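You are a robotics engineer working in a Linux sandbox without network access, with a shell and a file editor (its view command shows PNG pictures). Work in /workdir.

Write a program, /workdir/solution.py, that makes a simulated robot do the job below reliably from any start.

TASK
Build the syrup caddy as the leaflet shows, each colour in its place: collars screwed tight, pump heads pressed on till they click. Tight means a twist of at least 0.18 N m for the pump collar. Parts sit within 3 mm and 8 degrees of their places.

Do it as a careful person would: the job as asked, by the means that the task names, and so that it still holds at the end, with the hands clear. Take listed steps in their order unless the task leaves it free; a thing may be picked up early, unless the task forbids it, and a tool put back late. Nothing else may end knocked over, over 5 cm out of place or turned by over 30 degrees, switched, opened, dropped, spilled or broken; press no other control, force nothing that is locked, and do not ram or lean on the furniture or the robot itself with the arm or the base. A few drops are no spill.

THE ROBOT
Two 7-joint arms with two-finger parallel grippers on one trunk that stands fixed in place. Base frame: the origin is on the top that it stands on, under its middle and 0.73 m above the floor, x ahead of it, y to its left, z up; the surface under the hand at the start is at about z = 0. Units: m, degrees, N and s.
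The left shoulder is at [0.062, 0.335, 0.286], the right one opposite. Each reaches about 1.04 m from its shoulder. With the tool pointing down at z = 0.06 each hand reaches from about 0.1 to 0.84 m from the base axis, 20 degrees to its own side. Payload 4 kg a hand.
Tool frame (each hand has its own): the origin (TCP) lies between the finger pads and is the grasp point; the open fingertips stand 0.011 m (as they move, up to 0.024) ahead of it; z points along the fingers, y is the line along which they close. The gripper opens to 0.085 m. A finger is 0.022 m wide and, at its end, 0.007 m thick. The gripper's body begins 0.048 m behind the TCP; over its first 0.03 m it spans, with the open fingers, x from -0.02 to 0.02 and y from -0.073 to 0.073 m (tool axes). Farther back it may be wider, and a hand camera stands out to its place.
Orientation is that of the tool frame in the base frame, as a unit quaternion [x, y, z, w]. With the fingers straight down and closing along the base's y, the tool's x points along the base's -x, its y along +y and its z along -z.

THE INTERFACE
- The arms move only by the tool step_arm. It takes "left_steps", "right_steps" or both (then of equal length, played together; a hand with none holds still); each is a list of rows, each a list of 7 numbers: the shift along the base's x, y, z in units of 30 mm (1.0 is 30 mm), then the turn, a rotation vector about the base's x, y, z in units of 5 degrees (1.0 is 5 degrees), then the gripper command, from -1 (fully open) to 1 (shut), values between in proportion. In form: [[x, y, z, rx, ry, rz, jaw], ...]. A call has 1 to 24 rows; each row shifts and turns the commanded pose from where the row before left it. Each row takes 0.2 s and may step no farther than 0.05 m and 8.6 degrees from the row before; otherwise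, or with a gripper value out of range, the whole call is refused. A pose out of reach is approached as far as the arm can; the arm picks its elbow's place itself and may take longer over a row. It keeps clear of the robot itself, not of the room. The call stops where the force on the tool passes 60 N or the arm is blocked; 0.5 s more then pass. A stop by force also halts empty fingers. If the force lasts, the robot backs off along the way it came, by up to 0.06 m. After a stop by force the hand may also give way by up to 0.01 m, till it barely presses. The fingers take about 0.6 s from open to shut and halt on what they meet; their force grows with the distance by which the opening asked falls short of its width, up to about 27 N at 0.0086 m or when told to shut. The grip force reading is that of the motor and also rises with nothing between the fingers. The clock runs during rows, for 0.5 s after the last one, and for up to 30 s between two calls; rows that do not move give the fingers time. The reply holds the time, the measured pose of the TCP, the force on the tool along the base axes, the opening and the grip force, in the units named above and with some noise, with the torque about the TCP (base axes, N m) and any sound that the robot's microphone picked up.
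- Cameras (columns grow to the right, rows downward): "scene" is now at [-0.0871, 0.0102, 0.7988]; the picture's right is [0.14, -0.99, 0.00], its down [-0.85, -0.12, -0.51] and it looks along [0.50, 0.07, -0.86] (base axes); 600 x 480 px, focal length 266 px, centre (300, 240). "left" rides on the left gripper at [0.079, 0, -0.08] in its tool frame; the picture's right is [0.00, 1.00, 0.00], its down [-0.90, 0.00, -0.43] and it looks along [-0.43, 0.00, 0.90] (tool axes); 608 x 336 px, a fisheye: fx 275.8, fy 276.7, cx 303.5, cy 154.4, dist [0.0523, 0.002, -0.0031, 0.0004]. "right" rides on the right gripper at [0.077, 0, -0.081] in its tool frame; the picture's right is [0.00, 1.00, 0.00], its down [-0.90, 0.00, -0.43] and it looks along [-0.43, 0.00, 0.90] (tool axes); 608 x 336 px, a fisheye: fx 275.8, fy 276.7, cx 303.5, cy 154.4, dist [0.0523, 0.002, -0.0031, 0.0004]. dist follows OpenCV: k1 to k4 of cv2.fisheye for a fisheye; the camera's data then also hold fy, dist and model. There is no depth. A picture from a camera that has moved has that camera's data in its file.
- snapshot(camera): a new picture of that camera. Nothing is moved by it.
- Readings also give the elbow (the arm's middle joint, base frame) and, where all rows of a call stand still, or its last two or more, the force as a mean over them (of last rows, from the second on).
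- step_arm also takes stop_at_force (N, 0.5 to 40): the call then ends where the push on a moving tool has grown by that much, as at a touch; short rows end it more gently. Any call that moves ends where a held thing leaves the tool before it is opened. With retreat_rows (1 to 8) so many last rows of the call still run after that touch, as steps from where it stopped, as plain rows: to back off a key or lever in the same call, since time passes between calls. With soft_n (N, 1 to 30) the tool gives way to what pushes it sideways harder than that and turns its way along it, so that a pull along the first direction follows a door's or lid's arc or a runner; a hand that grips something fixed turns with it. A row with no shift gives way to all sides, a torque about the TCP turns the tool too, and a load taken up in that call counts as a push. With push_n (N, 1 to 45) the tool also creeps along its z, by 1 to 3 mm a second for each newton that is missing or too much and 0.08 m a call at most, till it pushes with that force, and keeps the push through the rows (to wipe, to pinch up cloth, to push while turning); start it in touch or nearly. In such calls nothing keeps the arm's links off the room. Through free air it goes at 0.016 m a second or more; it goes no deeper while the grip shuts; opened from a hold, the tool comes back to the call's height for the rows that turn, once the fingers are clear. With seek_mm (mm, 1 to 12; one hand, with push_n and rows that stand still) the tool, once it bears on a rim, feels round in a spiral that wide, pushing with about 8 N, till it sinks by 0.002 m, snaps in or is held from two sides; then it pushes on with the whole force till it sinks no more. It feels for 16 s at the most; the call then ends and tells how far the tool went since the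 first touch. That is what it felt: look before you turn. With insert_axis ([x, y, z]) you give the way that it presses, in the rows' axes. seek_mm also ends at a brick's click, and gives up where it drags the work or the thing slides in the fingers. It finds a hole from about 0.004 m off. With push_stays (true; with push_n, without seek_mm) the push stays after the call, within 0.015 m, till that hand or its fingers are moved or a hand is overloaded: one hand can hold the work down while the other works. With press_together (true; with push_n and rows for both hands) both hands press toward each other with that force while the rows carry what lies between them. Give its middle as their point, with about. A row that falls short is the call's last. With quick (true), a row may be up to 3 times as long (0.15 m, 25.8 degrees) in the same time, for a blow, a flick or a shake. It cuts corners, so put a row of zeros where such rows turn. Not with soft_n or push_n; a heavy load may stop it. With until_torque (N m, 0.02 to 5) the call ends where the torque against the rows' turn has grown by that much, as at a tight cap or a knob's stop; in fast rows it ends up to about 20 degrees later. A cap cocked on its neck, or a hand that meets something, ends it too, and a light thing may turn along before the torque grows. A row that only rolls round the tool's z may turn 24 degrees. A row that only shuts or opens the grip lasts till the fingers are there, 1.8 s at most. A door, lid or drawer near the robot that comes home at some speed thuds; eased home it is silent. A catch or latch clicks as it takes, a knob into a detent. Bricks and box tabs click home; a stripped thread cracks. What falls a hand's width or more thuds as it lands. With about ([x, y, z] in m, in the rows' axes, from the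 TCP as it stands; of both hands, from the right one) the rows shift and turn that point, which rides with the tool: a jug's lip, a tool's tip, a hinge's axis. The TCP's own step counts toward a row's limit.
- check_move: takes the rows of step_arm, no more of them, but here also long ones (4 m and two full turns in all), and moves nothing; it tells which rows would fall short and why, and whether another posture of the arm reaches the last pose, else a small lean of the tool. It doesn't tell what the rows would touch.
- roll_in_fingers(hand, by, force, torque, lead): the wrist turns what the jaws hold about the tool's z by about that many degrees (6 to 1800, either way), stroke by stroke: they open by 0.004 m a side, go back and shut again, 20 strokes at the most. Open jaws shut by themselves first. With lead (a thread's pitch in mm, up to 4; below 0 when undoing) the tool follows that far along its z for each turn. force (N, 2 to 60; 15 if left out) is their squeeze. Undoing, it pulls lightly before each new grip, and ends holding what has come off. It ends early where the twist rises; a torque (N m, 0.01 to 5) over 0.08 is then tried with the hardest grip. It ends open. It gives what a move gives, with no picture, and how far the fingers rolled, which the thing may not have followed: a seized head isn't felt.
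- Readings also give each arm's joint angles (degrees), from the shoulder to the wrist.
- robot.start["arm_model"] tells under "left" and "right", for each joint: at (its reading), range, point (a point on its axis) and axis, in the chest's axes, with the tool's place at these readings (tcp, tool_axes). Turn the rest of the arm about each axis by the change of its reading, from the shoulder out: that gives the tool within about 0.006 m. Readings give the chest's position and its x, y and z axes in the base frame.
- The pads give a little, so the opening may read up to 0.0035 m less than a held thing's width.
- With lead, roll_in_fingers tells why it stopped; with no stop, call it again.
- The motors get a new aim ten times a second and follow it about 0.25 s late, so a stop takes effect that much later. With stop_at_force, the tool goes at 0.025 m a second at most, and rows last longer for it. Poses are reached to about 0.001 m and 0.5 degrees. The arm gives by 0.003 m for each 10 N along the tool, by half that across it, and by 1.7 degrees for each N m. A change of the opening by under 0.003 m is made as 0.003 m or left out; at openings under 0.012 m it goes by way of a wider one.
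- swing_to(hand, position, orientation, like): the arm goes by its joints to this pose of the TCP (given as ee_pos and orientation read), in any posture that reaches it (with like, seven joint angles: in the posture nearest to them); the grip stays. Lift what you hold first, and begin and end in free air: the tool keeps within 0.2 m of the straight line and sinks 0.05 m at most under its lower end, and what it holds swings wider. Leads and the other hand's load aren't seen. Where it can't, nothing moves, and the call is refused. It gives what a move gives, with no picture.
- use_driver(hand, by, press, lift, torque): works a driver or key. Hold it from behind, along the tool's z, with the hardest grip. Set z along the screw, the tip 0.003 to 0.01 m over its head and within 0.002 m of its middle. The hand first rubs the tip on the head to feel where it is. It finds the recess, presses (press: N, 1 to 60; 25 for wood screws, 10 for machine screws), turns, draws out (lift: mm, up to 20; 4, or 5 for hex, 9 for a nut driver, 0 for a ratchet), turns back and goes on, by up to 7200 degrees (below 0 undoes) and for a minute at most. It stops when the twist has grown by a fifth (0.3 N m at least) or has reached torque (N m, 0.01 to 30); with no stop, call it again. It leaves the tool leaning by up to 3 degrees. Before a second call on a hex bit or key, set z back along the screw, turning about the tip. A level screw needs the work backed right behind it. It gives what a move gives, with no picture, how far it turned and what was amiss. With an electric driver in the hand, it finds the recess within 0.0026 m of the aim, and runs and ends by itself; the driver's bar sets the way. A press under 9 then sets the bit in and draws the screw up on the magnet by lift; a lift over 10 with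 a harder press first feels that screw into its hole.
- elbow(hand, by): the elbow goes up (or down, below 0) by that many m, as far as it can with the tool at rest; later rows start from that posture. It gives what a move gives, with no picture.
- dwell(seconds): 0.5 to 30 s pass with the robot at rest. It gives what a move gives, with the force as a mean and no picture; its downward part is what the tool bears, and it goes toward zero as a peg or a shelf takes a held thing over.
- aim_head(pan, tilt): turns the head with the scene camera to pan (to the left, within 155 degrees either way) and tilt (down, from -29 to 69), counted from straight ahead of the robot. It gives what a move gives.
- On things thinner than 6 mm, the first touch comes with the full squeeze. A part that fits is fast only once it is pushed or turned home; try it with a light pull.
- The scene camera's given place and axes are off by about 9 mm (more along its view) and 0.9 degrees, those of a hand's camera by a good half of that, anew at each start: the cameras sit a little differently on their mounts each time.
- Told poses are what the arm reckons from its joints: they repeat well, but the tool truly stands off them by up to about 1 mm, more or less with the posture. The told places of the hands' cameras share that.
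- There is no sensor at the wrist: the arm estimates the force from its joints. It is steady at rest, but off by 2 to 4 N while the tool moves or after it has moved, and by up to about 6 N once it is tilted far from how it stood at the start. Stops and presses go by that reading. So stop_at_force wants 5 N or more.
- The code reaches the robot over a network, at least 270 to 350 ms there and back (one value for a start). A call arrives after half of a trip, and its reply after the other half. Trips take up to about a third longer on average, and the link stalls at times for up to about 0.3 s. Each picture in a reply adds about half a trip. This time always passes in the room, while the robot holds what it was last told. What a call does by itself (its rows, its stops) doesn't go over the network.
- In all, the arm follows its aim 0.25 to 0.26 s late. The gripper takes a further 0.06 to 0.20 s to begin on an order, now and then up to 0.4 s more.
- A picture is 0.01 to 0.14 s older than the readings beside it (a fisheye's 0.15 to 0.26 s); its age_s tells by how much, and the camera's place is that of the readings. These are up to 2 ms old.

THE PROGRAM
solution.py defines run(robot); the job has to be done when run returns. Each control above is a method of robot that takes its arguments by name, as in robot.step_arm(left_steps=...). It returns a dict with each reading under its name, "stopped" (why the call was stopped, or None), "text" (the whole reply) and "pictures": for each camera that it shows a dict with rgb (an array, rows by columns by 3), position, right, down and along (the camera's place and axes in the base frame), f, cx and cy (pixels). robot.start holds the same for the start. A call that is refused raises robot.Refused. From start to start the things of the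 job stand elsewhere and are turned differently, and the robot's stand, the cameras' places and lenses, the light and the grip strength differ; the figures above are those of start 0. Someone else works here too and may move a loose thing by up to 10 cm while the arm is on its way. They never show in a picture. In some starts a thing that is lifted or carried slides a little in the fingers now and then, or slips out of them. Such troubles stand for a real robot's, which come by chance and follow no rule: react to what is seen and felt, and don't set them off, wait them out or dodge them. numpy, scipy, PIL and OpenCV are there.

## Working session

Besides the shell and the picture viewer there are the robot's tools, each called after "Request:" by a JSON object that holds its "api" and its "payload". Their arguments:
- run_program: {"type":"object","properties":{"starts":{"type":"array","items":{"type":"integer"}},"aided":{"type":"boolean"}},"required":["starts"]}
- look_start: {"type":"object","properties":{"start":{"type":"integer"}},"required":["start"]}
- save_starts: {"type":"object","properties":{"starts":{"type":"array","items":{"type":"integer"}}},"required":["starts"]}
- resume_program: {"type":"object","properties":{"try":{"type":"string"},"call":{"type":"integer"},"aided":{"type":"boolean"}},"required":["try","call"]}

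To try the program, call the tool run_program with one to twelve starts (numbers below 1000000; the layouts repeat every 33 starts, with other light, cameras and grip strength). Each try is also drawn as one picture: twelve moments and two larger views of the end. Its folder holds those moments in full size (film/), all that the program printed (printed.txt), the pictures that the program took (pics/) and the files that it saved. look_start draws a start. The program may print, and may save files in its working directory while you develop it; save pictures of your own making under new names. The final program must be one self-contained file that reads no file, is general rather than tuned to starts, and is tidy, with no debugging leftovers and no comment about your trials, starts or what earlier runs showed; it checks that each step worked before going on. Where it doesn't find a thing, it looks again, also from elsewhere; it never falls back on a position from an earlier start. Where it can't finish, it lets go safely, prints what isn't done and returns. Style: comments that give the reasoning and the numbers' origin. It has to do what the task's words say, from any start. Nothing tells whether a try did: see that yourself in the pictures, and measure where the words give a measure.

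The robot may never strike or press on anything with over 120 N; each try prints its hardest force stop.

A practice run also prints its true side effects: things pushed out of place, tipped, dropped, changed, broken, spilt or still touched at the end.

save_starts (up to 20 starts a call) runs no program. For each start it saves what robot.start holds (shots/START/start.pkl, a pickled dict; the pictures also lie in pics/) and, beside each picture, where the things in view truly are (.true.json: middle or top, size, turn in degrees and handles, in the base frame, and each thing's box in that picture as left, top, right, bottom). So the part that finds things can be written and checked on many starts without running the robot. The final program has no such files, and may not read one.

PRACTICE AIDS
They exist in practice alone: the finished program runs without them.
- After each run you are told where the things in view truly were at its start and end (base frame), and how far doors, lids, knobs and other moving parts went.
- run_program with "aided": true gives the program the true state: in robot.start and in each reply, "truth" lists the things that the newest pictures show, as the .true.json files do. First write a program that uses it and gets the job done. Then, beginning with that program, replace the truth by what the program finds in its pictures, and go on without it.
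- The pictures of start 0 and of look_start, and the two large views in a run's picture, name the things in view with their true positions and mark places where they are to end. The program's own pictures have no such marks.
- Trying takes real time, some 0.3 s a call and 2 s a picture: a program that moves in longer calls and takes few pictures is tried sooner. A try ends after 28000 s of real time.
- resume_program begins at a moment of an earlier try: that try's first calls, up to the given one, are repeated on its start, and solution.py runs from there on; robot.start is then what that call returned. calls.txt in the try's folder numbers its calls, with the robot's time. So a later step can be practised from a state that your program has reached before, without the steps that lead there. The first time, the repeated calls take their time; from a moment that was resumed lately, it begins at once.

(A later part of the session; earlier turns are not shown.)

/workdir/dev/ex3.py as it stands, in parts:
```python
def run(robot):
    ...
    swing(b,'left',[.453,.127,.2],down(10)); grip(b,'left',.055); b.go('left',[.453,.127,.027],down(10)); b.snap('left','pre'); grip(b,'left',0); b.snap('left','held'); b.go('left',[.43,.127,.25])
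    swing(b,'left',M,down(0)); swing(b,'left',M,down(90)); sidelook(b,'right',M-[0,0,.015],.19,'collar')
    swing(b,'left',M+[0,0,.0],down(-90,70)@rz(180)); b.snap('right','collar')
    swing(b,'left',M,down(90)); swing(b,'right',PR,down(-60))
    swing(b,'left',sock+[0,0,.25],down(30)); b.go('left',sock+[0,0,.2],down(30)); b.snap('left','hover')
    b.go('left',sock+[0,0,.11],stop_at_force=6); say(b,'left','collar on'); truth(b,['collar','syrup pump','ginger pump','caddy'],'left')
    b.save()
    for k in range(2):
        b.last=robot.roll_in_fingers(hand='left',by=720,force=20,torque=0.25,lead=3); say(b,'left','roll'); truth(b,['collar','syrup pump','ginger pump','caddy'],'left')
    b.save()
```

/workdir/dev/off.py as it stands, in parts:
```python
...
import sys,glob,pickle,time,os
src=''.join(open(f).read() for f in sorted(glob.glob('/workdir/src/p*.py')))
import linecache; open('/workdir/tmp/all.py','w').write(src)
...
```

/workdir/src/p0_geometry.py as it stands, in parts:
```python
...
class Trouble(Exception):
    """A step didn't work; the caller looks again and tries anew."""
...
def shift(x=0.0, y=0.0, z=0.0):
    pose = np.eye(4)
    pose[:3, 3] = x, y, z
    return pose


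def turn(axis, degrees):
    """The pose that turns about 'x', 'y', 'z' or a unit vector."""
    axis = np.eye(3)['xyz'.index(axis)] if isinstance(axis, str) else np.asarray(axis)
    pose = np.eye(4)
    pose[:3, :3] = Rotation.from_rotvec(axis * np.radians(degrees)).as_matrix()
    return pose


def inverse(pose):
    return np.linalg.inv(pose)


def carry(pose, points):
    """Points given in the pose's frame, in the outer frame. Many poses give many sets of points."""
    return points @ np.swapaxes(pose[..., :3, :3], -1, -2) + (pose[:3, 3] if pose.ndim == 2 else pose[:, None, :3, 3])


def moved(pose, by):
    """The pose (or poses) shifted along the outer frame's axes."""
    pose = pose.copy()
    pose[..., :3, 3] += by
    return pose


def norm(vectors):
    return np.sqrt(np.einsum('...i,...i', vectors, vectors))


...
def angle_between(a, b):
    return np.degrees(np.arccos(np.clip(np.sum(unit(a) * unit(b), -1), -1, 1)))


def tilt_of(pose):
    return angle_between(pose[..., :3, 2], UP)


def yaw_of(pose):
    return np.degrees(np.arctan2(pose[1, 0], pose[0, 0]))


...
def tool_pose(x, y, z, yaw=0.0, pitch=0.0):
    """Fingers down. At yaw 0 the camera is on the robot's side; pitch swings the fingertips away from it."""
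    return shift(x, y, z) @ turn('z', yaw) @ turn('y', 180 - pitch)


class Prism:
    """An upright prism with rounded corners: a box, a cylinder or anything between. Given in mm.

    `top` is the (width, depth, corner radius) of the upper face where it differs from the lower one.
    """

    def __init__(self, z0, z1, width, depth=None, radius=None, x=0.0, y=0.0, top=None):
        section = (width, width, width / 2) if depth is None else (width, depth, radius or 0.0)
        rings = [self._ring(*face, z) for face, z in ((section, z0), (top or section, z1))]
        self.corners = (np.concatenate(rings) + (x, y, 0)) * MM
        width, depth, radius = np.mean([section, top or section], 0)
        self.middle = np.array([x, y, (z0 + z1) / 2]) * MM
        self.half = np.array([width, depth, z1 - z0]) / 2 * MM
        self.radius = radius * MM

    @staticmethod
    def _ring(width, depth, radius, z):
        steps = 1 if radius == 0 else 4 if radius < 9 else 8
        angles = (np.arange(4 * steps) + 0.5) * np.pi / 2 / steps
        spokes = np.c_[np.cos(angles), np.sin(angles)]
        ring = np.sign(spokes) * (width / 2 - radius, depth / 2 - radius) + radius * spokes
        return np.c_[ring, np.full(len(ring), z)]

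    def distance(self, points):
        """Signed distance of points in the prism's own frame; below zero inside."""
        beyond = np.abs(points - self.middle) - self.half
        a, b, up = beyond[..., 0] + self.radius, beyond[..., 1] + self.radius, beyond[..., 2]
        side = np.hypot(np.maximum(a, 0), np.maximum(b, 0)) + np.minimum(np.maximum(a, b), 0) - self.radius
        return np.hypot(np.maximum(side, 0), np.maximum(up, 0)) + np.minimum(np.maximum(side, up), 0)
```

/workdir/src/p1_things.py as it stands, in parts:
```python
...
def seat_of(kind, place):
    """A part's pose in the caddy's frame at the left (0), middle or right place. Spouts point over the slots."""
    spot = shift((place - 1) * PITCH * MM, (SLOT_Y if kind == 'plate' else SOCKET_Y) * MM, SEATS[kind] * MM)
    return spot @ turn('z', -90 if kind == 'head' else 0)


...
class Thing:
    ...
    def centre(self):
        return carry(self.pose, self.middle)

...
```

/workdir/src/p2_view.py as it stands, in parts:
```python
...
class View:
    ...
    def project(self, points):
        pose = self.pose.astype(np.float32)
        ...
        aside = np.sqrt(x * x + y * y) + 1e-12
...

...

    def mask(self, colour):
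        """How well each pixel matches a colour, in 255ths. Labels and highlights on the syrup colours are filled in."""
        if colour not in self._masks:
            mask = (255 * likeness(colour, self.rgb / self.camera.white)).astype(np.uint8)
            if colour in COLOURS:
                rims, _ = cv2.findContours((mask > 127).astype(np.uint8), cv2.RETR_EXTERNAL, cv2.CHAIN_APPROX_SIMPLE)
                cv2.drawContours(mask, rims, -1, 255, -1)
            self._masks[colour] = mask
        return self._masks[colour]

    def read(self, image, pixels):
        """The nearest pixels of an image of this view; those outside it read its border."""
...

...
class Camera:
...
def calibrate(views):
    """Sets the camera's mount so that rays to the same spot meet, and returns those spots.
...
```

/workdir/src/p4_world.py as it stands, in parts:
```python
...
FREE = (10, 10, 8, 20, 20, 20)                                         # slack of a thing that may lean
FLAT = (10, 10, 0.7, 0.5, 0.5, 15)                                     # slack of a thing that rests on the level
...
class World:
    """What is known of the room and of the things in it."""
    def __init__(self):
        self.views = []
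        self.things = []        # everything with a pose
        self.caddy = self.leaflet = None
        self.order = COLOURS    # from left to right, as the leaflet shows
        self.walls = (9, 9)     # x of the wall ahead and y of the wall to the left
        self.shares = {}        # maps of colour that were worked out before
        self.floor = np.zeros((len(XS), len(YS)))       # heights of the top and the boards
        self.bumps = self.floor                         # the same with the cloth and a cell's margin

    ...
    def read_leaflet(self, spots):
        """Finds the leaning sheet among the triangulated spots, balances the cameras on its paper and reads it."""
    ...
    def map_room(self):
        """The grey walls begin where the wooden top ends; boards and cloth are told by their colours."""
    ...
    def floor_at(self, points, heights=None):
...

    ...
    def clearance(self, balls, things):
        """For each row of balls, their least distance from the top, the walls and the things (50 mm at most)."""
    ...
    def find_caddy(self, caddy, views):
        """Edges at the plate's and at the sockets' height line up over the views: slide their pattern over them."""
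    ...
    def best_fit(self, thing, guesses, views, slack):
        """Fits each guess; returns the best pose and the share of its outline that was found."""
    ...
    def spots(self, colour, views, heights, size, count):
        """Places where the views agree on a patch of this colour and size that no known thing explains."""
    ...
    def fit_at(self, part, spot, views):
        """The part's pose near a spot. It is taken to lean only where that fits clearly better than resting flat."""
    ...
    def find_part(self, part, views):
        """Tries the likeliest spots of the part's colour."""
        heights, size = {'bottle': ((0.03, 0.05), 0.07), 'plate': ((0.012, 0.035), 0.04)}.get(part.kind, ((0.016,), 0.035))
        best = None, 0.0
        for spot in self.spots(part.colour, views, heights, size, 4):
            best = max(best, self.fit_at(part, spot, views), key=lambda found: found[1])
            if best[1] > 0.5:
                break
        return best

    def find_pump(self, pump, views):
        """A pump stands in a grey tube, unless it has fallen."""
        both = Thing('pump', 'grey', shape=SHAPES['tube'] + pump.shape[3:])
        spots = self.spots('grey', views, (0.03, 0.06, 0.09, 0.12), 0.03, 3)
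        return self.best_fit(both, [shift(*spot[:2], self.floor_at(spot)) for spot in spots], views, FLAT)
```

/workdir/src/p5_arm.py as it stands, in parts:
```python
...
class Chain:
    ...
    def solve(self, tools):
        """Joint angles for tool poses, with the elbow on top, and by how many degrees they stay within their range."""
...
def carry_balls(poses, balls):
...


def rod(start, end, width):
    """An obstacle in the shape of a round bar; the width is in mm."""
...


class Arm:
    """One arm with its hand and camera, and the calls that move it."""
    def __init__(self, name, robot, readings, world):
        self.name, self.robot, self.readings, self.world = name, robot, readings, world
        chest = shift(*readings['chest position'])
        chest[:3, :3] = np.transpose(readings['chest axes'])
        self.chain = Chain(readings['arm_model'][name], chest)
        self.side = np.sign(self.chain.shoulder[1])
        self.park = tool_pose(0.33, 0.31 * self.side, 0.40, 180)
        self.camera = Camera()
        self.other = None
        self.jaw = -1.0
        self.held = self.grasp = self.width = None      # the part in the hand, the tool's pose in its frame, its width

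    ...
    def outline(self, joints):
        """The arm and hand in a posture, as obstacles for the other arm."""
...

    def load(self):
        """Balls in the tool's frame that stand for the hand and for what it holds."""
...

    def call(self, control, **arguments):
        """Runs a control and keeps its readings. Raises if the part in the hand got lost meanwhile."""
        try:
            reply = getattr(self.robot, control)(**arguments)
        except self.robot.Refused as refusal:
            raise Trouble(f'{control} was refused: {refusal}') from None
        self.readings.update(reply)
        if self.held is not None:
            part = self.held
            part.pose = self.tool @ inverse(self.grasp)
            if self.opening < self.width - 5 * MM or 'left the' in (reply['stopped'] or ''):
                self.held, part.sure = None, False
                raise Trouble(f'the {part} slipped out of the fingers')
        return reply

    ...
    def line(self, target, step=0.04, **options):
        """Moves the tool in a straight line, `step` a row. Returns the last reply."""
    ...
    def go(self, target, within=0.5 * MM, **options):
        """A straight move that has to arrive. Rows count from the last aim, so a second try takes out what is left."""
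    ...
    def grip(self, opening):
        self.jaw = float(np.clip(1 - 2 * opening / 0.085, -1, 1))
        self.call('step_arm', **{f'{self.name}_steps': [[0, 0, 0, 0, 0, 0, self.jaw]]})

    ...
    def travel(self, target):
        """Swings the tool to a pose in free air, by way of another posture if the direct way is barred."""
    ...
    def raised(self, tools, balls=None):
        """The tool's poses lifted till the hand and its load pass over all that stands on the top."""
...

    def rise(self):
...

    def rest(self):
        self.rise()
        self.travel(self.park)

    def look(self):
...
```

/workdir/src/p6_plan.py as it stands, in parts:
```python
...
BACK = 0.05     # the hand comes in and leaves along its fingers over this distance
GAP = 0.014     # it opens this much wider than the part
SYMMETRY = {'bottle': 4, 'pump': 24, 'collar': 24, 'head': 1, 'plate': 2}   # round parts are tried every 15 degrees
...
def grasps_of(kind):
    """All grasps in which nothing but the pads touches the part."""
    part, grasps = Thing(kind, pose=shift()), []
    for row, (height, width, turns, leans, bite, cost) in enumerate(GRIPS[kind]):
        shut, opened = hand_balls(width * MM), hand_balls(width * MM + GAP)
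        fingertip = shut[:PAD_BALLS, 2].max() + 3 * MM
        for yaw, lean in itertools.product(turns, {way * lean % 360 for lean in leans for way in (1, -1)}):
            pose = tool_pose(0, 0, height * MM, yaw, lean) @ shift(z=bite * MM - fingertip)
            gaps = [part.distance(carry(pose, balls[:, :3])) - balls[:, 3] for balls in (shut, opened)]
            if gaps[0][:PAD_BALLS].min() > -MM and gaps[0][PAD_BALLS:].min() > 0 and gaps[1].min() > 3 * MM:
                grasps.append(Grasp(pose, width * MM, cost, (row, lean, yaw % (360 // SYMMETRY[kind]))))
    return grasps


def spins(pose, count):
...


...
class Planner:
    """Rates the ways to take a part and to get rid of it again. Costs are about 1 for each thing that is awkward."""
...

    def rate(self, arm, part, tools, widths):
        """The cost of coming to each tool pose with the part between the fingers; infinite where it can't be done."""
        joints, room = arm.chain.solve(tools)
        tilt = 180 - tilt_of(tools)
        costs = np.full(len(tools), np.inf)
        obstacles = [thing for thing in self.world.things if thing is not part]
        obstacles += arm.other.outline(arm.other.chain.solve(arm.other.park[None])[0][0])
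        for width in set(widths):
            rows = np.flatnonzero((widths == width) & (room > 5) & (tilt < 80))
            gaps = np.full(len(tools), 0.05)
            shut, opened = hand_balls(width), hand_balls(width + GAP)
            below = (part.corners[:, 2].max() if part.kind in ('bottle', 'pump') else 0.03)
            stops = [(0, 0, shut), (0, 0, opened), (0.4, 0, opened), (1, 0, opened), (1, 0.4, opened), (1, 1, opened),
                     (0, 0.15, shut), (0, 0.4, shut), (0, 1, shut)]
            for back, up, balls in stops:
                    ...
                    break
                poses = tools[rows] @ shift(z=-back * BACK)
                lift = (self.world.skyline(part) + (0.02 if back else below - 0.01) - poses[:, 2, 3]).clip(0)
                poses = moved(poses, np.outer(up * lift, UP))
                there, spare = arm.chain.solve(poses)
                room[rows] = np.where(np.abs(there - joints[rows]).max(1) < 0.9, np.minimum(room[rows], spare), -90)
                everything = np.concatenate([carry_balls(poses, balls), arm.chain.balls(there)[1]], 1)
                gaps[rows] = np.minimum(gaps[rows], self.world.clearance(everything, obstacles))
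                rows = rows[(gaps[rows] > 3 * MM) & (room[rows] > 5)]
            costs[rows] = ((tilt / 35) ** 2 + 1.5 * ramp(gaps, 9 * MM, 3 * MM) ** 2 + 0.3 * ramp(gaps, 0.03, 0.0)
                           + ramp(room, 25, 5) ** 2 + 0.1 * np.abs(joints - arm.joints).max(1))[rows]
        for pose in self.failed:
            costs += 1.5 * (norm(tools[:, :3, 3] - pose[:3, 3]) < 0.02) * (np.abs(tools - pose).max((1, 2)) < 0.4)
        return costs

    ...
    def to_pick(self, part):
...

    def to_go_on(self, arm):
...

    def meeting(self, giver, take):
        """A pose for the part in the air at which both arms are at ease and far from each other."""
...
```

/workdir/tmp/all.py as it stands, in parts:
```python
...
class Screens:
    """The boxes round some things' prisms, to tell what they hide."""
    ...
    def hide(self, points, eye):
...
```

```bash
cd /workdir; cat > src/p7_job.py <<'E'


# ----------------------------------------------------------------------------------------- the job

# The left hand's survey poses (x, y, z, yaw, pitch); the right hand takes their mirror images. They cover its
# half of the top from several sides, and most of them show the leaflet, whose print the calibration feeds on.
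SURVEY = [(0.42, 0.06, 0.24, -10, 22), (0.40, 0.10, 0.27, 0, 0), (0.33, 0.03, 0.23, -15, -12),
          (0.42, 0.29, 0.30, 10, 0), (0.45, 0.00, 0.26, 55, 10), (0.33, 0.22, 0.29, 95, 0),
          (0.36, 0.30, 0.29, 170, 0), (0.30, 0.08, 0.27, -170, 0), (0.42, 0.20, 0.27, -65, 5)]

# How far each kind goes into or over its counterpart (mm), and how far above that it stops for a picture:
# high enough for the camera to see past it.
DEPTH = {'bottle': 32, 'pump': 96, 'collar': 46, 'head': 10, 'plate': 9}
HOVER = {'bottle': 15, 'pump': 15, 'collar': 35, 'head': 35, 'plate': 20}
THREAD = 9 * MM         # three turns of 3 mm
TIGHT = 0.26            # N m: the 0.18 that is asked for and a margin for the wrist's estimate
IN_HAND = (3, 0.3, 4, 1, 10, 8)     # slack along the tool's axes: the pads leave a part free only in their own plane


def nearest_alike(kind, pose, former):
    """Of the poses that the part's symmetry makes alike, the one nearest to a former pose."""
    between = pose[:3, :3].T @ former[:3, :3]
    angle = np.degrees(np.arctan2(between[1, 0] - between[0, 1], between[0, 0] + between[1, 1]))
    step = 360 / SYMMETRY[kind] if SYMMETRY[kind] < 24 else 0.01
    return pose @ turn('z', step * round(angle / step))


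def apart(a, b):
    """The distance and the angle between two poses."""
    return norm(a[:3, 3] - b[:3, 3]), np.degrees(Rotation.from_matrix(a[:3, :3].T @ b[:3, :3]).magnitude())


class Job:
    def __init__(self, robot):
        self.world, readings = World(), dict(robot.start)
        self.arms = left, right = [Arm(name, robot, readings, self.world) for name in ('left', 'right')]
        left.other, right.other = right, left
        self.planner = Planner(self.world, self.arms)
        self.parts = []
        # The robot's own fixed parts: the two shoulder columns and the scene camera's pole between them.
        self.world.things += [rod(arm.chain.shoulder * (1, 1, 0), arm.chain.shoulder, 100) for arm in self.arms]
        self.world.things.append(rod(np.zeros(3), np.array([-0.06, 0, 0.9]), 100))

    # ------------------------------------------------------------------------------------ finding

    def survey(self, arm):
        arm.other.rest()
        arm.rise()
        views = []
        for x, y, z, yaw, pitch in SURVEY:
            arm.travel(arm.raised(tool_pose(x, y * arm.side, z, yaw * arm.side, pitch)))
            views.append(self.look(arm))
        return views

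    def learn_room(self):
        world = self.world
        world.read_leaflet(np.concatenate([calibrate(self.survey(arm)) for arm in self.arms]))
        world.map_room()
        world.caddy = Thing('caddy', 'metal')
        self.parts = [Thing(kind, {'pump': 'white', 'collar': 'black'}.get(kind, colour), seat=seat_of(kind, place))
                      for kind in SEATS for place, colour in enumerate(world.order)]
        # The big things come first, so that it is known what they hide.
        for thing in [world.caddy] + sorted(self.parts, key=lambda part: ('bottle', 'pump', 'head', 'plate', 'collar').index(part.kind)):
            thing.sure = self.recognise(thing) > 0.45
            if thing.pose is not None and thing.kind in HOLDERS and tilt_of(thing.pose) < 10:
                world.things.append(Thing(HOLDERS[thing.kind], 'grey', thing.pose))
        self.find_missing()

    def recognise(self, thing):
        """Gives the thing the pose that best fits the pictures since it last moved; returns how well it fits."""
        world = self.world
        if thing in world.things:
            world.things.remove(thing)
        views = world.views[thing.since:]
        found = [world.find_caddy(thing, views) if thing is world.caddy else world.find_part(thing, views)]
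        if thing.pose is not None and thing is not world.caddy:
            found.append(world.best_fit(thing, [thing.pose], views, FREE))
        pose, share = max(found, key=lambda one: one[1])
        if pose is not None:
            self.place(thing, pose)
            world.things.append(thing)
        return share

    def place(self, thing, pose):
        """Notes a new pose. What is built into the caddy goes with it."""
        if thing is self.world.caddy and thing.pose is not None:
            for part in self.parts:
                if part.built:
                    part.pose = pose @ inverse(thing.pose) @ part.pose
        thing.pose = pose

    def lose(self, thing):
        thing.sure, thing.since = False, len(self.world.views)

    def look(self, arm):
        """Takes a picture, and notes loose parts that are no longer where it should show them."""
        view = arm.look()
        for part in self.parts:
            if part.sure and not part.built and part.kind != 'pump' and all(part is not any_arm.held for any_arm in self.arms):
                probes = carry(part.pose, 0.5 * part.middle + 0.5 * part.corners)
                pixels = view.project(probes)
                shown = (view.read(view.clear, pixels) > 0) & ~self.world.screens(part).hide(probes, view.eye)
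                if norm(part.centre - view.eye) < 0.35 and shown.mean() > 0.7 and view.read(view.mask(part.colour), pixels[shown]).mean() < 15:
                    part.sure, part.since = False, view.number
        return view

    def look_at(self, spot):
        """Three pictures of a spot from as different sides as can be reached."""
        world = self.world
        for arm in sorted(self.arms, key=lambda arm: (arm.held is not None) - arm.side * spot[1]):
            tools = np.array([tool_pose(0, 0, 0, yaw, pitch) for yaw in range(0, 360, 20) for pitch in (-20, 0, 15, 30)])
            # This ray, in the tool's frame, passes well above the fingertips in the picture.
            eye, ray = np.array([0.079, 0, -0.08]), tools[:, :3, :3] @ np.array([-0.25, 0, 0.97])
            tools = moved(tools, spot - 0.22 * ray - carry(tools, eye[None])[:, 0])
            tools = moved(tools, ray * ((arm.raised(tools) - tools)[:, 2, 3] / ray[:, 2])[:, None])
            joints, room = arm.chain.solve(tools)
            balls = np.concatenate([arm.chain.balls(joints)[1], carry_balls(tools, arm.load())], 1)
            obstacles = [thing for thing in world.things if thing is not arm.held] + arm.other.parked
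            screens = Screens([thing for thing in world.things if thing.distance(spot) > 0.02])
            eyes = carry(tools, eye[None])[:, 0]
            worth = np.array([-9.0 if screens.hide(spot[None], one)[0] else -2 * norm(one - spot) for one in eyes])
            worth[(room < 5) | (world.clearance(balls, obstacles) < 0.02)] = -9
            if np.sum(worth > -9) < 3:
                continue
            arm.other.rest()
            arm.rise()
            earlier = [spot - view.eye for view in world.views[-3:] if norm(spot - view.eye) < 0.35] or [-UP]
            for _ in range(3):
                novelty = np.min([angle_between(ray, one) for one in earlier], 0).clip(None, 50) / 40
                best = np.argmax(worth + novelty - 0.1 * np.abs(joints - arm.joints).max(1))
                arm.travel(tools[best])
                self.look(arm)
                earlier.append(ray[best])
                worth[best] = -9
            return

    def find(self, thing):
        """Looks for a thing where it is thought to be, then all over the top, and last wherever it seems to be."""
        share = 0.0
        for surveyor in [None, None, *sorted(self.arms, key=lambda arm: -arm.side * (0 if thing.pose is None else thing.pose[1, 3])), None]:
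            if surveyor:
                self.survey(surveyor)
                self.recognise(thing)
            if thing.pose is not None:
                spot = thing.centre * (1, 1, 0) + min(thing.centre[2], 0.04) * UP
                self.look_at(spot)
                share = self.recognise(thing)
                if share > (0.3 if thing.kind == 'plate' else 0.4) and norm((thing.centre - spot)[:2]) < 0.08:
                    break
        thing.sure = share > 0.3
        if not thing.sure:
            raise Trouble(f"the {thing} can't be found")

    def find_missing(self):
        for thing in [self.world.caddy] + self.parts:
            if not thing.sure:
                self.find(thing)

    def confirm(self, part, view):
        """Refines a part's pose with a close picture. False if it isn't there."""
        world = self.world
        screens = world.screens(part)
        if part.kind in HOLDERS and tilt_of(part.pose) < 10:
            pose, share = fit(part, part.pose, [view], screens, (3, 3, 0.3, 0.5, 0.5, 4), (5, 3, 2, 2))
        else:
            seen, share = fit(part, part.pose, [view], screens, (5, 5, 1, 3, 3, 10))
            if share < 0.25 or norm(carry(seen, part.middle) - part.centre) > 10 * MM:
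                return False
            views = world.views[part.since:]
            pose, _ = max(world.fit_at(part, part.centre, views), world.best_fit(part, [part.pose], views, (2, 2, 0.5, 1, 1, 3)),
                          key=lambda one: one[1])
            # The other pictures settle how it rests; this one shares the hand's own error and settles where.
            pose, share = fit(part, pose, [view], screens, (3, 3, 0.3, 1, 1, 5), (3, 3, 2, 2))
        if share > 0.25:
            part.pose = nearest_alike(part.kind, pose, part.pose)
        return share > 0.25

    def measure_held(self, arm):
        """Takes a picture and finds from it how the part sits in the fingers, where it may have slid or swung."""
        part, view = arm.held, arm.look()
        pose, share = fit(part, part.pose, [view], Screens([]), IN_HAND, frame=arm.tool)
        if share < 0.45:
            pads = shift(z=0.01)
            starts = [moved(arm.tool @ pads @ turn('y', swung) @ inverse(pads) @ inverse(arm.grasp), -slid * UP)
                      for slid in (0, 0.008, 0.016) for swung in (-30, -15, 0, 15, 30)]
            other, better = max((fit(part, start, [view], Screens([]), IN_HAND, frame=arm.tool) for start in starts), key=lambda one: one[1])
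            if better > share + 0.05:
                pose, share = other, better
        if share > 0.15:
            part.pose, arm.grasp = pose, inverse(pose) @ arm.tool
        view.cover(part)
        return view

    def measure_seat(self, part, view):
        """The pose that the part is to take, from a close picture of what it goes into or onto."""
        world, caddy = self.world, self.world.caddy
        screens = world.screens(caddy, part)
        pose, share = fit(caddy, caddy.pose, [view], screens, (3, 3, 0.3, 0.1, 0.1, 1.5), (5, 3, 2, 1.5, 1.5))
        if share < 0.3 or norm((pose - caddy.pose)[:3, 3]) > 6 * MM:
            self.lose(caddy)
            raise Trouble("the caddy isn't where it was")
        self.place(caddy, pose)
        goal = caddy.pose @ part.seat
        if part.kind in ('pump', 'collar', 'head'):
            # A bottle has a millimetre of play in its socket, and a pump as much in the neck.
            below = self.part_at('bottle' if part.kind == 'pump' else 'pump', part)
            pose, share = fit(below, below.pose, [view], world.screens(below, part), (1.5, 1.5, 0.3, 0.7, 0.7, 1), (3, 3, 2, 2))
            if share > 0.25:
                below.pose = pose
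            goal[:2, 3] = carry(below.pose, 2 * below.middle)[:2]
        return goal

    def part_at(self, kind, neighbour):
        """The part of that kind that belongs to the same bottle."""
        return next(part for part in self.parts if part.kind == kind and part.seat[0, 3] == neighbour.seat[0, 3])

    # ----------------------------------------------------------------------------------- handling

    def come_over(self, arm, tool):
        """Brings the hand down to a pose from above, feeling for anything that isn't expected there."""
        arm.other.rest()
        if norm((tool - arm.tool)[:2, 3]) > 0.01 or apart(tool, arm.tool)[1] > 10:
            arm.rise()
            arm.travel(arm.raised(tool))
        arm.go(tool, within=3 * MM, step=0.006, stop_at_force=12)

    def pick(self, part):
        for _ in range(5):
            self.find_missing()
            arm, grasp, _, _ = self.planner.to_pick(part)
            planned = part.pose
            arm.grip(grasp.width + GAP)
            self.come_over(arm, planned @ grasp.pose @ shift(z=-BACK))
            view = self.look(arm)
            if not self.confirm(part, view):
                part.sure, part.since = False, view.number
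                continue
            part.sure, tool = True, part.pose @ grasp.pose
            if apart(part.pose, planned)[1] > 12 or not all(other.sure for other in self.parts) \
                    or self.planner.rate(arm, part, tool[None], np.array([grasp.width]), 2 * MM)[0] == np.inf:
                continue
            self.planner.failed.append(tool)
            part.sure = False
            arm.go(tool @ shift(z=-BACK), within=MM)
            arm.go(tool, step=0.004, stop_at_force=8)
            self.take(arm, part, grasp)
            self.planner.failed.pop()
            if part.kind in HOLDERS:
                for holder in self.world.things:
                    if holder.kind == HOLDERS[part.kind] and norm((holder.pose - tool @ inverse(grasp.pose))[:3, 3]) < 0.01:
                        holder.pose = tool @ inverse(grasp.pose)
            arm.go(arm.raised(arm.tool), within=10 * MM, step=0.02)
            self.measure_held(arm)
            return arm
        raise Trouble(f"the {part} doesn't keep still for a grasp")

    def take(self, arm, part, grasp):
        arm.grip(0)
        # The pads give by up to 3.5 mm, and a bottle is 4 mm narrower below its shoulder.
        if not -(8 if part.kind == 'bottle' else 4) * MM < arm.opening - grasp.width < 3 * MM:
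            arm.grip(grasp.width + GAP)
            raise Trouble(f"the fingers didn't close on the {part} as they should")
        arm.held, arm.grasp, arm.width, part.sure = part, grasp.pose, arm.opening, True

    def let_go(self, arm):
        part, arm.held = arm.held, None
        arm.grip(max(arm.width, 6 * MM) + GAP)
        part.since = len(self.world.views)
        arm.go(arm.tool @ shift(z=-BACK), within=5 * MM, step=0.015)

    def lower(self, arm, pose, depth, force):
        """Lowers the held part to a pose over its last `depth`; returns by how much it stays above it."""
        tool = pose @ arm.grasp
        arm.go(moved(tool, (depth + 4 * MM) * UP), within=0.3 * MM)
        arm.line(moved(tool, -3 * MM * UP), step=0.0025, stop_at_force=force)
        return arm.tool[2, 3] - tool[2, 3]

    def insert(self, arm, pose, building):
        """Puts the held part into or onto its counterpart. After a miss it looks again and aims a little aside."""
        part = arm.held
        depth = DEPTH[part.kind] * MM
        rest = THREAD * UP * (part.kind == 'collar')
        for aside in ((0, 0), (0, 0), (1, 0), (-1, 0), (0, 1), (0, -1)):
            self.come_over(arm, moved(pose @ arm.grasp, rest + (depth + HOVER[part.kind] * MM) * UP))
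            view = self.measure_held(arm)
            if building:
                pose = nearest_alike(part.kind, self.measure_seat(part, view), pose)
            aim = moved(pose, rest + self.world.caddy.pose[:3, :2] @ aside * MM)
            if part.kind == 'head':
                if self.press_head(arm, aim):
                    return pose
            elif self.lower(arm, aim, depth, 15 if part.kind == 'bottle' else 8) < 3 * MM:
                return moved(pose, rest)
            arm.go(moved(arm.tool, (depth + 5 * MM) * UP), within=20 * MM, step=0.01)
        raise Trouble(f"the {part} doesn't go in")

    def press_head(self, arm, pose):
        """A head snaps on at 12 to 20 N, under which the arm gives by 6 mm."""
        tool = pose @ arm.grasp
        if self.lower(arm, moved(pose, 5 * MM * UP), 5 * MM, 6) > 3 * MM:
            return False
        reply = arm.line(moved(tool, -9 * MM * UP), step=0.0015, stop_at_force=22)
        return 'snap' in str(reply.get('heard'))

    def tighten(self, arm, collar):
        """Rolls the collar down its thread till the wrist feels the twist."""
        pump = self.part_at('pump', collar)
        axis = shift(*carry(pump.pose, 1.5 * pump.middle)[:2], self.world.caddy.pose[2, 3] + SEATS['collar'] * MM + THREAD)
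        tools = spins(axis, 24) @ grasps_of('collar')[0].pose
        joints, room = arm.chain.solve(tools)
        tool = tools[np.argmin(np.abs(joints[:, 6]) + 9 * (room < 5))]      # each stroke turns the wrist by 120 degrees
        arm.grip(36 * MM + GAP)
        self.come_over(arm, tool @ shift(z=-BACK))
        tool[:2, 3] = self.measure_seat(collar, self.look(arm))[:2, 3]
        arm.go(tool @ shift(z=-BACK), within=MM)
        arm.go(tool, step=0.004, stop_at_force=8)
        rolled, tight = 0.0, False
        while rolled < 2200 and not tight:
            reply = arm.call('roll_in_fingers', hand=arm.name, by=1200, force=20, torque=TIGHT, lead=3)
            rolled, tight = rolled + max(reply['fingers rolled'], 100), 'torque' in (reply['stopped'] or '')
        arm.go(arm.tool @ shift(z=-BACK), within=5 * MM, step=0.015)
        collar.pose, collar.since = moved(axis, -THREAD * UP), len(self.world.views)
        if not tight:
            raise Trouble("the collar doesn't get tight")

    def set_down(self, arm, pose):
        part = arm.held
        if part.kind in HOLDERS:
            pose = self.insert(arm, pose, False)
        else:
            self.come_over(arm, moved(pose @ arm.grasp, 0.03 * UP))
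            self.measure_held(arm)
            if self.lower(arm, pose, 4 * MM, 6) > 5 * MM:
                raise Trouble(f'something is in the way of the {part}')
        self.let_go(arm)
        part.pose = pose
        self.look(arm)

    def hand_over(self, giver, grasp):
        part, taker = giver.held, giver.other
        pose = self.planner.meeting(giver, grasp)
        taker.rest()
        giver.rise()
        giver.travel(pose @ giver.grasp)
        self.measure_held(giver)
        tool = part.pose @ grasp.pose
        taker.grip(grasp.width + GAP)
        taker.travel(tool @ shift(z=-1.5 * BACK))
        try:
            taker.go(tool, step=0.004, stop_at_force=10)
            self.take(taker, part, grasp)
        except Trouble:
            taker.go(taker.tool @ shift(z=-1.5 * BACK), within=10 * MM)
            raise
        self.let_go(giver)
        giver.go(giver.tool @ shift(z=-0.5 * BACK), within=10 * MM)
        giver.rest()
        self.measure_held(taker)

    def sits_right(self, part, pose):
        """Whether a pose is the part's place: the task's 3 mm and 8 degrees."""
        goal = self.world.caddy.pose @ part.seat
        distance, angle = apart(nearest_alike(part.kind, pose, goal), goal)
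        return distance < 3 * MM and angle < 8

    def build_in(self, part):
        """Takes the part and gets it to its place, if need be by way of a stage or of the other hand."""
        for _ in range(5):
            arm = next((arm for arm in self.arms if arm.held is part), None) or self.pick(part)
            self.find_missing()
            way, target = self.planner.to_go_on(arm)
            if way == 'stage':
                self.set_down(arm, target)
            elif way == 'pass':
                self.hand_over(arm, target)
            else:
                pose = self.insert(arm, target, True)
                self.let_go(arm)
                part.pose, part.built = pose, True
                if part.kind == 'collar':
                    self.tighten(arm, part)
                view = self.look(arm)
                self.measure_seat(part, view)
                pose, share = fit(part, part.pose, [view], self.world.screens(part), (2, 2, 1, 2, 2, 6), (5, 3, 2, 2))
                if share > 0.25 and self.sits_right(part, pose):
                    part.pose = pose
                    return
                part.built = part.sure = False
                raise Trouble(f"the {part} doesn't seem to sit right")
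        raise Trouble(f"the {part} doesn't get to its place")

    def build(self):
        self.learn_room()
        for part in self.parts:
            for _ in range(6):
                try:
                    if not part.built:
                        self.find_missing()
                        if not any(arm.held is part for arm in self.arms) and self.sits_right(part, part.pose):
                            part.built = True
                        else:
                            self.build_in(part)
                except Trouble as trouble:
                    print(f'Trying again: {trouble}.')
            if not part.built:
                raise Trouble(f"the {part} couldn't be built in")


def run(robot):
    job = Job(robot)
    try:
        job.build()
        print('The caddy is built.')
    except Trouble as trouble:
        print(f'Stopped: {trouble}. Not done:', ', '.join(str(part) for part in job.parts if not part.built) or 'anything')
    for arm in job.arms:
        arm.rest()
E
python3 - <<'E'
def sub(f,*pairs):
    s=open('/workdir/src/'+f).read()
    for a,b in zip(pairs[::2],pairs[1::2]):
        assert a in s,(f,a); s=s.replace(a,b)
    open('/workdir/src/'+f,'w').write(s)
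sub('p6_plan.py',"arm.other.outline(arm.other.chain.solve(arm.other.park[None])[0][0])","arm.other.parked",
 "def rate(self, arm, part, tools, widths):","def rate(self, arm, part, tools, widths, least=3 * MM):","(gaps[rows] > 3 * MM)","(gaps[rows] > least)",
 "for yaw, lean in itertools.product(turns, {way * lean % 360 for lean in leans for way in (1, -1)}):","for yaw, lean in itertools.product(turns, sorted({way * lean % 360 for lean in leans for way in (1, -1)})):")
sub('p5_arm.py',"        self.camera = Camera()\n","        self.parked = self.outline(self.chain.solve(self.park[None])[0][0])\n        self.camera = Camera()\n",
 "                self.held, part.sure = None, False\n","                self.held, part.sure, part.since = None, False, len(self.world.views)\n",
 "        self.jaw = float(np.clip(1 - 2 * opening / 0.085, -1, 1))\n        self.call","        self.jaw = float(np.clip(1 - 2 * opening / 0.085, -1, 1))\n        self.call",
 "    def rest(self):\n        self.rise()\n        self.travel(self.park)","    def rest(self):\n        if np.abs(self.tool - self.park).max() > 0.03:\n            self.rise()\n            self.travel(self.park)")
sub('p2_view.py',"    def mask(self, colour):",'''    def cover(self, thing):
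        """Takes a held thing's pixels out of those that show the room."""
        for prism in thing.shape:
            rim = cv2.convexHull(np.rint(self.project(carry(thing.pose, prism.corners))).astype(np.int32))
            cv2.fillConvexPoly(self.clear, rim, 0)
            cv2.polylines(self.clear, [rim], True, 0, 3)

    def mask(self, colour):''')
sub('p4_world.py','''        best = None, 0.0
        for spot in self.spots(part.colour, views, heights, size, 4):
''','''        best = self.find_in_tube(part, views) if part.kind == 'pump' else (None, 0.0)
        for spot in self.spots(part.colour, views, heights, size, 4) if best[1] < 0.55 else ():
''',"def find_pump(self, pump, views):","def find_in_tube(self, pump, views):",
'''        return self.best_fit(both, [shift(*spot[:2], self.floor_at(spot)) for spot in spots], views, FLAT)''',
'''        return max((self.best_fit(both, [shift(*spot[:2], self.floor_at(spot))], views, FLAT) for spot in spots),
                   key=lambda found: found[1], default=(None, 0.0))''',
"self.walls = (9, 9)     # x of the wall ahead and y of the wall to the left","self.walls = (0.6, 0.44)    # x of the wall ahead and y of the wall to the left; cautious till they are measured")
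E
cat > dev/sub.py <<'E'
def sub(f,*pairs):
    s=open('/workdir/src/'+f).read()
    for a,b in zip(pairs[::2],pairs[1::2]):
        assert a in s,(f,a); s=s.replace(a,b)
    open('/workdir/src/'+f,'w').write(s)
def between(f,a,b,new):
    s=open('/workdir/src/'+f).read(); i=s.index(a); j=s.index(b,i+1) if b else len(s)
    open('/workdir/src/'+f,'w').write(s[:i]+new+s[j:])
E
cat > dev/hooks.py <<'E'


# ---- development hooks (not part of the final program) ----
import builtins, pickle, time, traceback, sys, os
cv2.setNumThreads(1)
_log = open('log.txt', 'w'); _J = []; _truth = {}
def log(*a): builtins.print('%6.1f %5.0f' % (_J[0].arms[0].readings['time'] if _J else 0, time.process_time()), *a, file=_log, flush=True)
def print(*a): log('PRINT', *a); builtins.print(*[str(x)[:150] for x in a])
def P(T): return '[%.1f %.1f %.1f|t%.1f y%.1f]' % (*(T[:3, 3] * 1000), tilt_of(T), yaw_of(T))
def _f(x):
    if isinstance(x, np.ndarray): return P(x) if x.shape == (4, 4) else str(np.round(x, 4)) if x.size < 8 else '<arr>'
    if isinstance(x, Arm): return x.name
    if isinstance(x, Thing): return str(x)
    if isinstance(x, View): return 'v%d' % x.number
    if isinstance(x, Grasp): return 'G%s' % (x.style,)
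    if isinstance(x, (tuple, list)): return '(' + ' '.join(_f(y) for y in x[:6]) + ')'
    if isinstance(x, float): return '%.4g' % x
    return str(x)
def _wrap(cls, name, after=None, enter=False):
    old = getattr(cls, name)
    def new(self, *a, **k):
        if enter: log('>', name, _f(a))
        try: r = old(self, *a, **k)
        except Trouble as e: log('!', name, _f(a), e); raise
        if not enter or after: log('=', name, _f(a), '->', _f(r), after(self, r, *a) if after else '')
        return r
    setattr(cls, name, new)
_NAMES = {'bottle': 'bottle', 'pump': 'syrup pump', 'collar': 'collar', 'head': 'pump head', 'plate': 'name plate', 'caddy': 'caddy'}
def _err(t):
    c = [x for x in _truth.get('t') or [] if _NAMES[t.kind] in x['name'] and (t.kind not in ('bottle', 'plate') or t.colour in x['name'])]
    if t.pose is None: return 'none'
    if not c: return P(t.pose)
    m = carry(t.pose, np.array([.013, 0, .0115])) if t.kind == 'head' else t.centre
    x = min(c, key=lambda x: norm(m - x['centre']))
    return '%s ERR%s true t%s y%s' % (P(t.pose), ((m - x['centre']) * 1000).round(1), x['tilt'], x['yaw'])
_call = Arm.call; _n = [0]
def call(self, control, **k):
    try: return _call(self, control, **k)
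    finally:
        r = self.readings; h = self.name; _n[0] += 1
        log('  ', _n[0], control, h[0], {a: (len(b) if 'steps' in a else b) for a, b in k.items() if a not in ('hand', 'position', 'orientation', 'like')}, P(self.tool), 'F', r[h + '_contact_force'], 'w', r[h + '_grip_width'],
            'q', np.round(r[h + '_joint angles']).astype(int).tolist(), r.get('stopped') or '', *[(a, r.pop(a)) for a in ('heard', 'fingers rolled', 'strokes') if a in r])
Arm.call = call
class _Spy:
    def __init__(s, r): s._r = r
    def __getattr__(s, a): return getattr(s._r, a)
    def snapshot(s, **k):
        r = s._r.snapshot(**k); _n[0] += 1; t = r.get('truth'); _truth['t'] = t['things'] if isinstance(t, dict) else t; return r
_fit = fit
def fit(thing, pose, views, *a, **k):
    r = _fit(thing, pose, views, *a, **k)
    if len(views) == 1: log('    fit', thing, _f(views[0]), P(pose), '->', P(r[0]), 'share %.2f' % r[1]); _fits.append((views[0].number, thing.kind, thing.colour, pose, r[0], r[1], a[1:], k))
    return r
_fits = []
_wrap(Job, 'recognise', lambda s, r, t: _err(t)); _wrap(Job, 'confirm', lambda s, r, t, v: _err(t))
_wrap(Job, 'measure_held', lambda s, r, a: _err(a.held) + ' inhand ' + P(inverse(a.grasp))); _wrap(Job, 'measure_seat', lambda s, r, p, v: 'caddy ' + _err(s.world.caddy))
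_wrap(Job, 'lower'); _wrap(Planner, 'to_pick'); _wrap(Planner, 'to_go_on'); _wrap(Job, 'sits_right')
for _m in ('find', 'look_at', 'survey', 'build_in', 'set_down', 'hand_over', 'tighten', 'insert'): _wrap(Job, _m, enter=True)
_init = Job.__init__
def init(self, robot): _init(self, robot); _J.append(self)
Job.__init__ = init
def dump():
    w = _J[0].world
    V = [dict(rgb=v.rgb, tool=v.tool, opening=v.opening, focal=v.focal, middle=v.middle, series=v.series, told=v.told, mount=v.camera.mount, white=v.camera.white) for v in w.views]
    pickle.dump(dict(views=V, fits=_fits, things=[(t.kind, t.colour, t.pose) for t in w.things], walls=w.walls, floor=w.floor), open('dump.pkl', 'wb'))
_run = run
def run(robot):
    try: _run(_Spy(robot))
    except Exception: log(traceback.format_exc()); builtins.print('CRASH', traceback.format_exc()[-300:])
    finally: log('end'); dump()
E
cat > dev/mk.sh <<'E'
cd /workdir; cat src/p*.py dev/hooks.py $1 > solution.py; python3 -m py_compile solution.py && rm -rf __pycache__; wc -l solution.py
E
sh dev/mk.sh
```

```text
1701 solution.py
```

Request:
{"api": "run_program", "payload": {"starts": [0], "aided": true}}

```text
start 0: the program ran to its end; ended at 566 s after 321 calls; force stops 0; side effects: sp bottle1 is still touched; picture: runs/010_start0/film.png
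truly, at the start (base frame, m): syrup caddy middle [0.337, 0.064, 0.023], turned -99.0 degrees; lime pump bottle middle [0.422, 0.333, 0.062], turned 111.0 degrees; syrup pump middle [0.255, -0.149, 0.078], turned -88.0 degrees; lime name plate middle [0.346, -0.265, 0.027], turned -88.0 degrees; mango pump bottle middle [0.35, 0.461, 0.062], turned 137.0 degrees; syrup pump middle [0.341, -0.146, 0.078], turned -88.0 degrees; mango name plate middle [0.432, -0.262, 0.027], turned -88.0 degrees; ginger pump bottle middle [0.333, 0.299, 0.062], turned -53.0 degrees; syrup pump middle [0.427, -0.143, 0.078], turned -88.0 degrees; ginger name plate middle [0.26, -0.268, 0.027], turned -88.0 degrees; pump collar middle [0.184, 0.306, 0.02], turned 113.0 degrees; pump head middle [0.486, -0.367, 0.012], turned -99.0 degrees; pump collar middle [0.454, -0.008, 0.011], turned -146.0 degrees; pump head middle [0.276, -0.359, 0.012], turned 76.0 degrees; pump collar middle [0.453, 0.127, 0.011], turned -112.0 degrees; pump head middle [0.343, -0.203, 0.021], turned -88.0 degrees
truly, at the end (base frame, m): syrup caddy middle [0.337, 0.064, 0.023], turned -99.0 degrees; lime pump bottle middle [0.366, 0.148, 0.066], turned 82.0 degrees; syrup pump middle [0.255, -0.149, 0.078], turned -88.0 degrees; lime name plate middle [0.346, -0.265, 0.027], turned -88.0 degrees; mango pump bottle middle [0.322, 0.31, 0.373], turned -177.0 degrees; syrup pump middle [0.341, -0.146, 0.078], turned -88.0 degrees; mango name plate middle [0.432, -0.262, 0.027], turned -88.0 degrees; ginger pump bottle middle [0.333, 0.299, 0.062], turned -53.0 degrees; syrup pump middle [0.427, -0.143, 0.078], turned -88.0 degrees; ginger name plate middle [0.26, -0.268, 0.027], turned -88.0 degrees;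 pump collar middle [0.184, 0.306, 0.02], turned 113.0 degrees; pump head middle [0.486, -0.367, 0.012], turned -99.0 degrees; pump collar middle [0.454, -0.008, 0.011], turned -146.0 degrees; pump head middle [0.276, -0.359, 0.012], turned 76.0 degrees; pump collar middle [0.453, 0.127, 0.011], turned -112.0 degrees; pump head middle [0.343, -0.203, 0.021], turned -88.0 degrees
Trying again: the mango bottle doesn't go in.
Trying again: the mango bottle doesn't go in.
Trying again: the mango bottle doesn't go in.
Trying again: the mango bottle doesn't go in.
Trying again: the mango bottle doesn't go in.
Trying again: the mango bottle doesn't go in.
Stopped: the mango bottle couldn't be built in. Not done: mango bottle, ginger bottle, white pump, white pump, white pump, black collar, black collar, black collar, lime head, mango head, ginger head, lime pl
```

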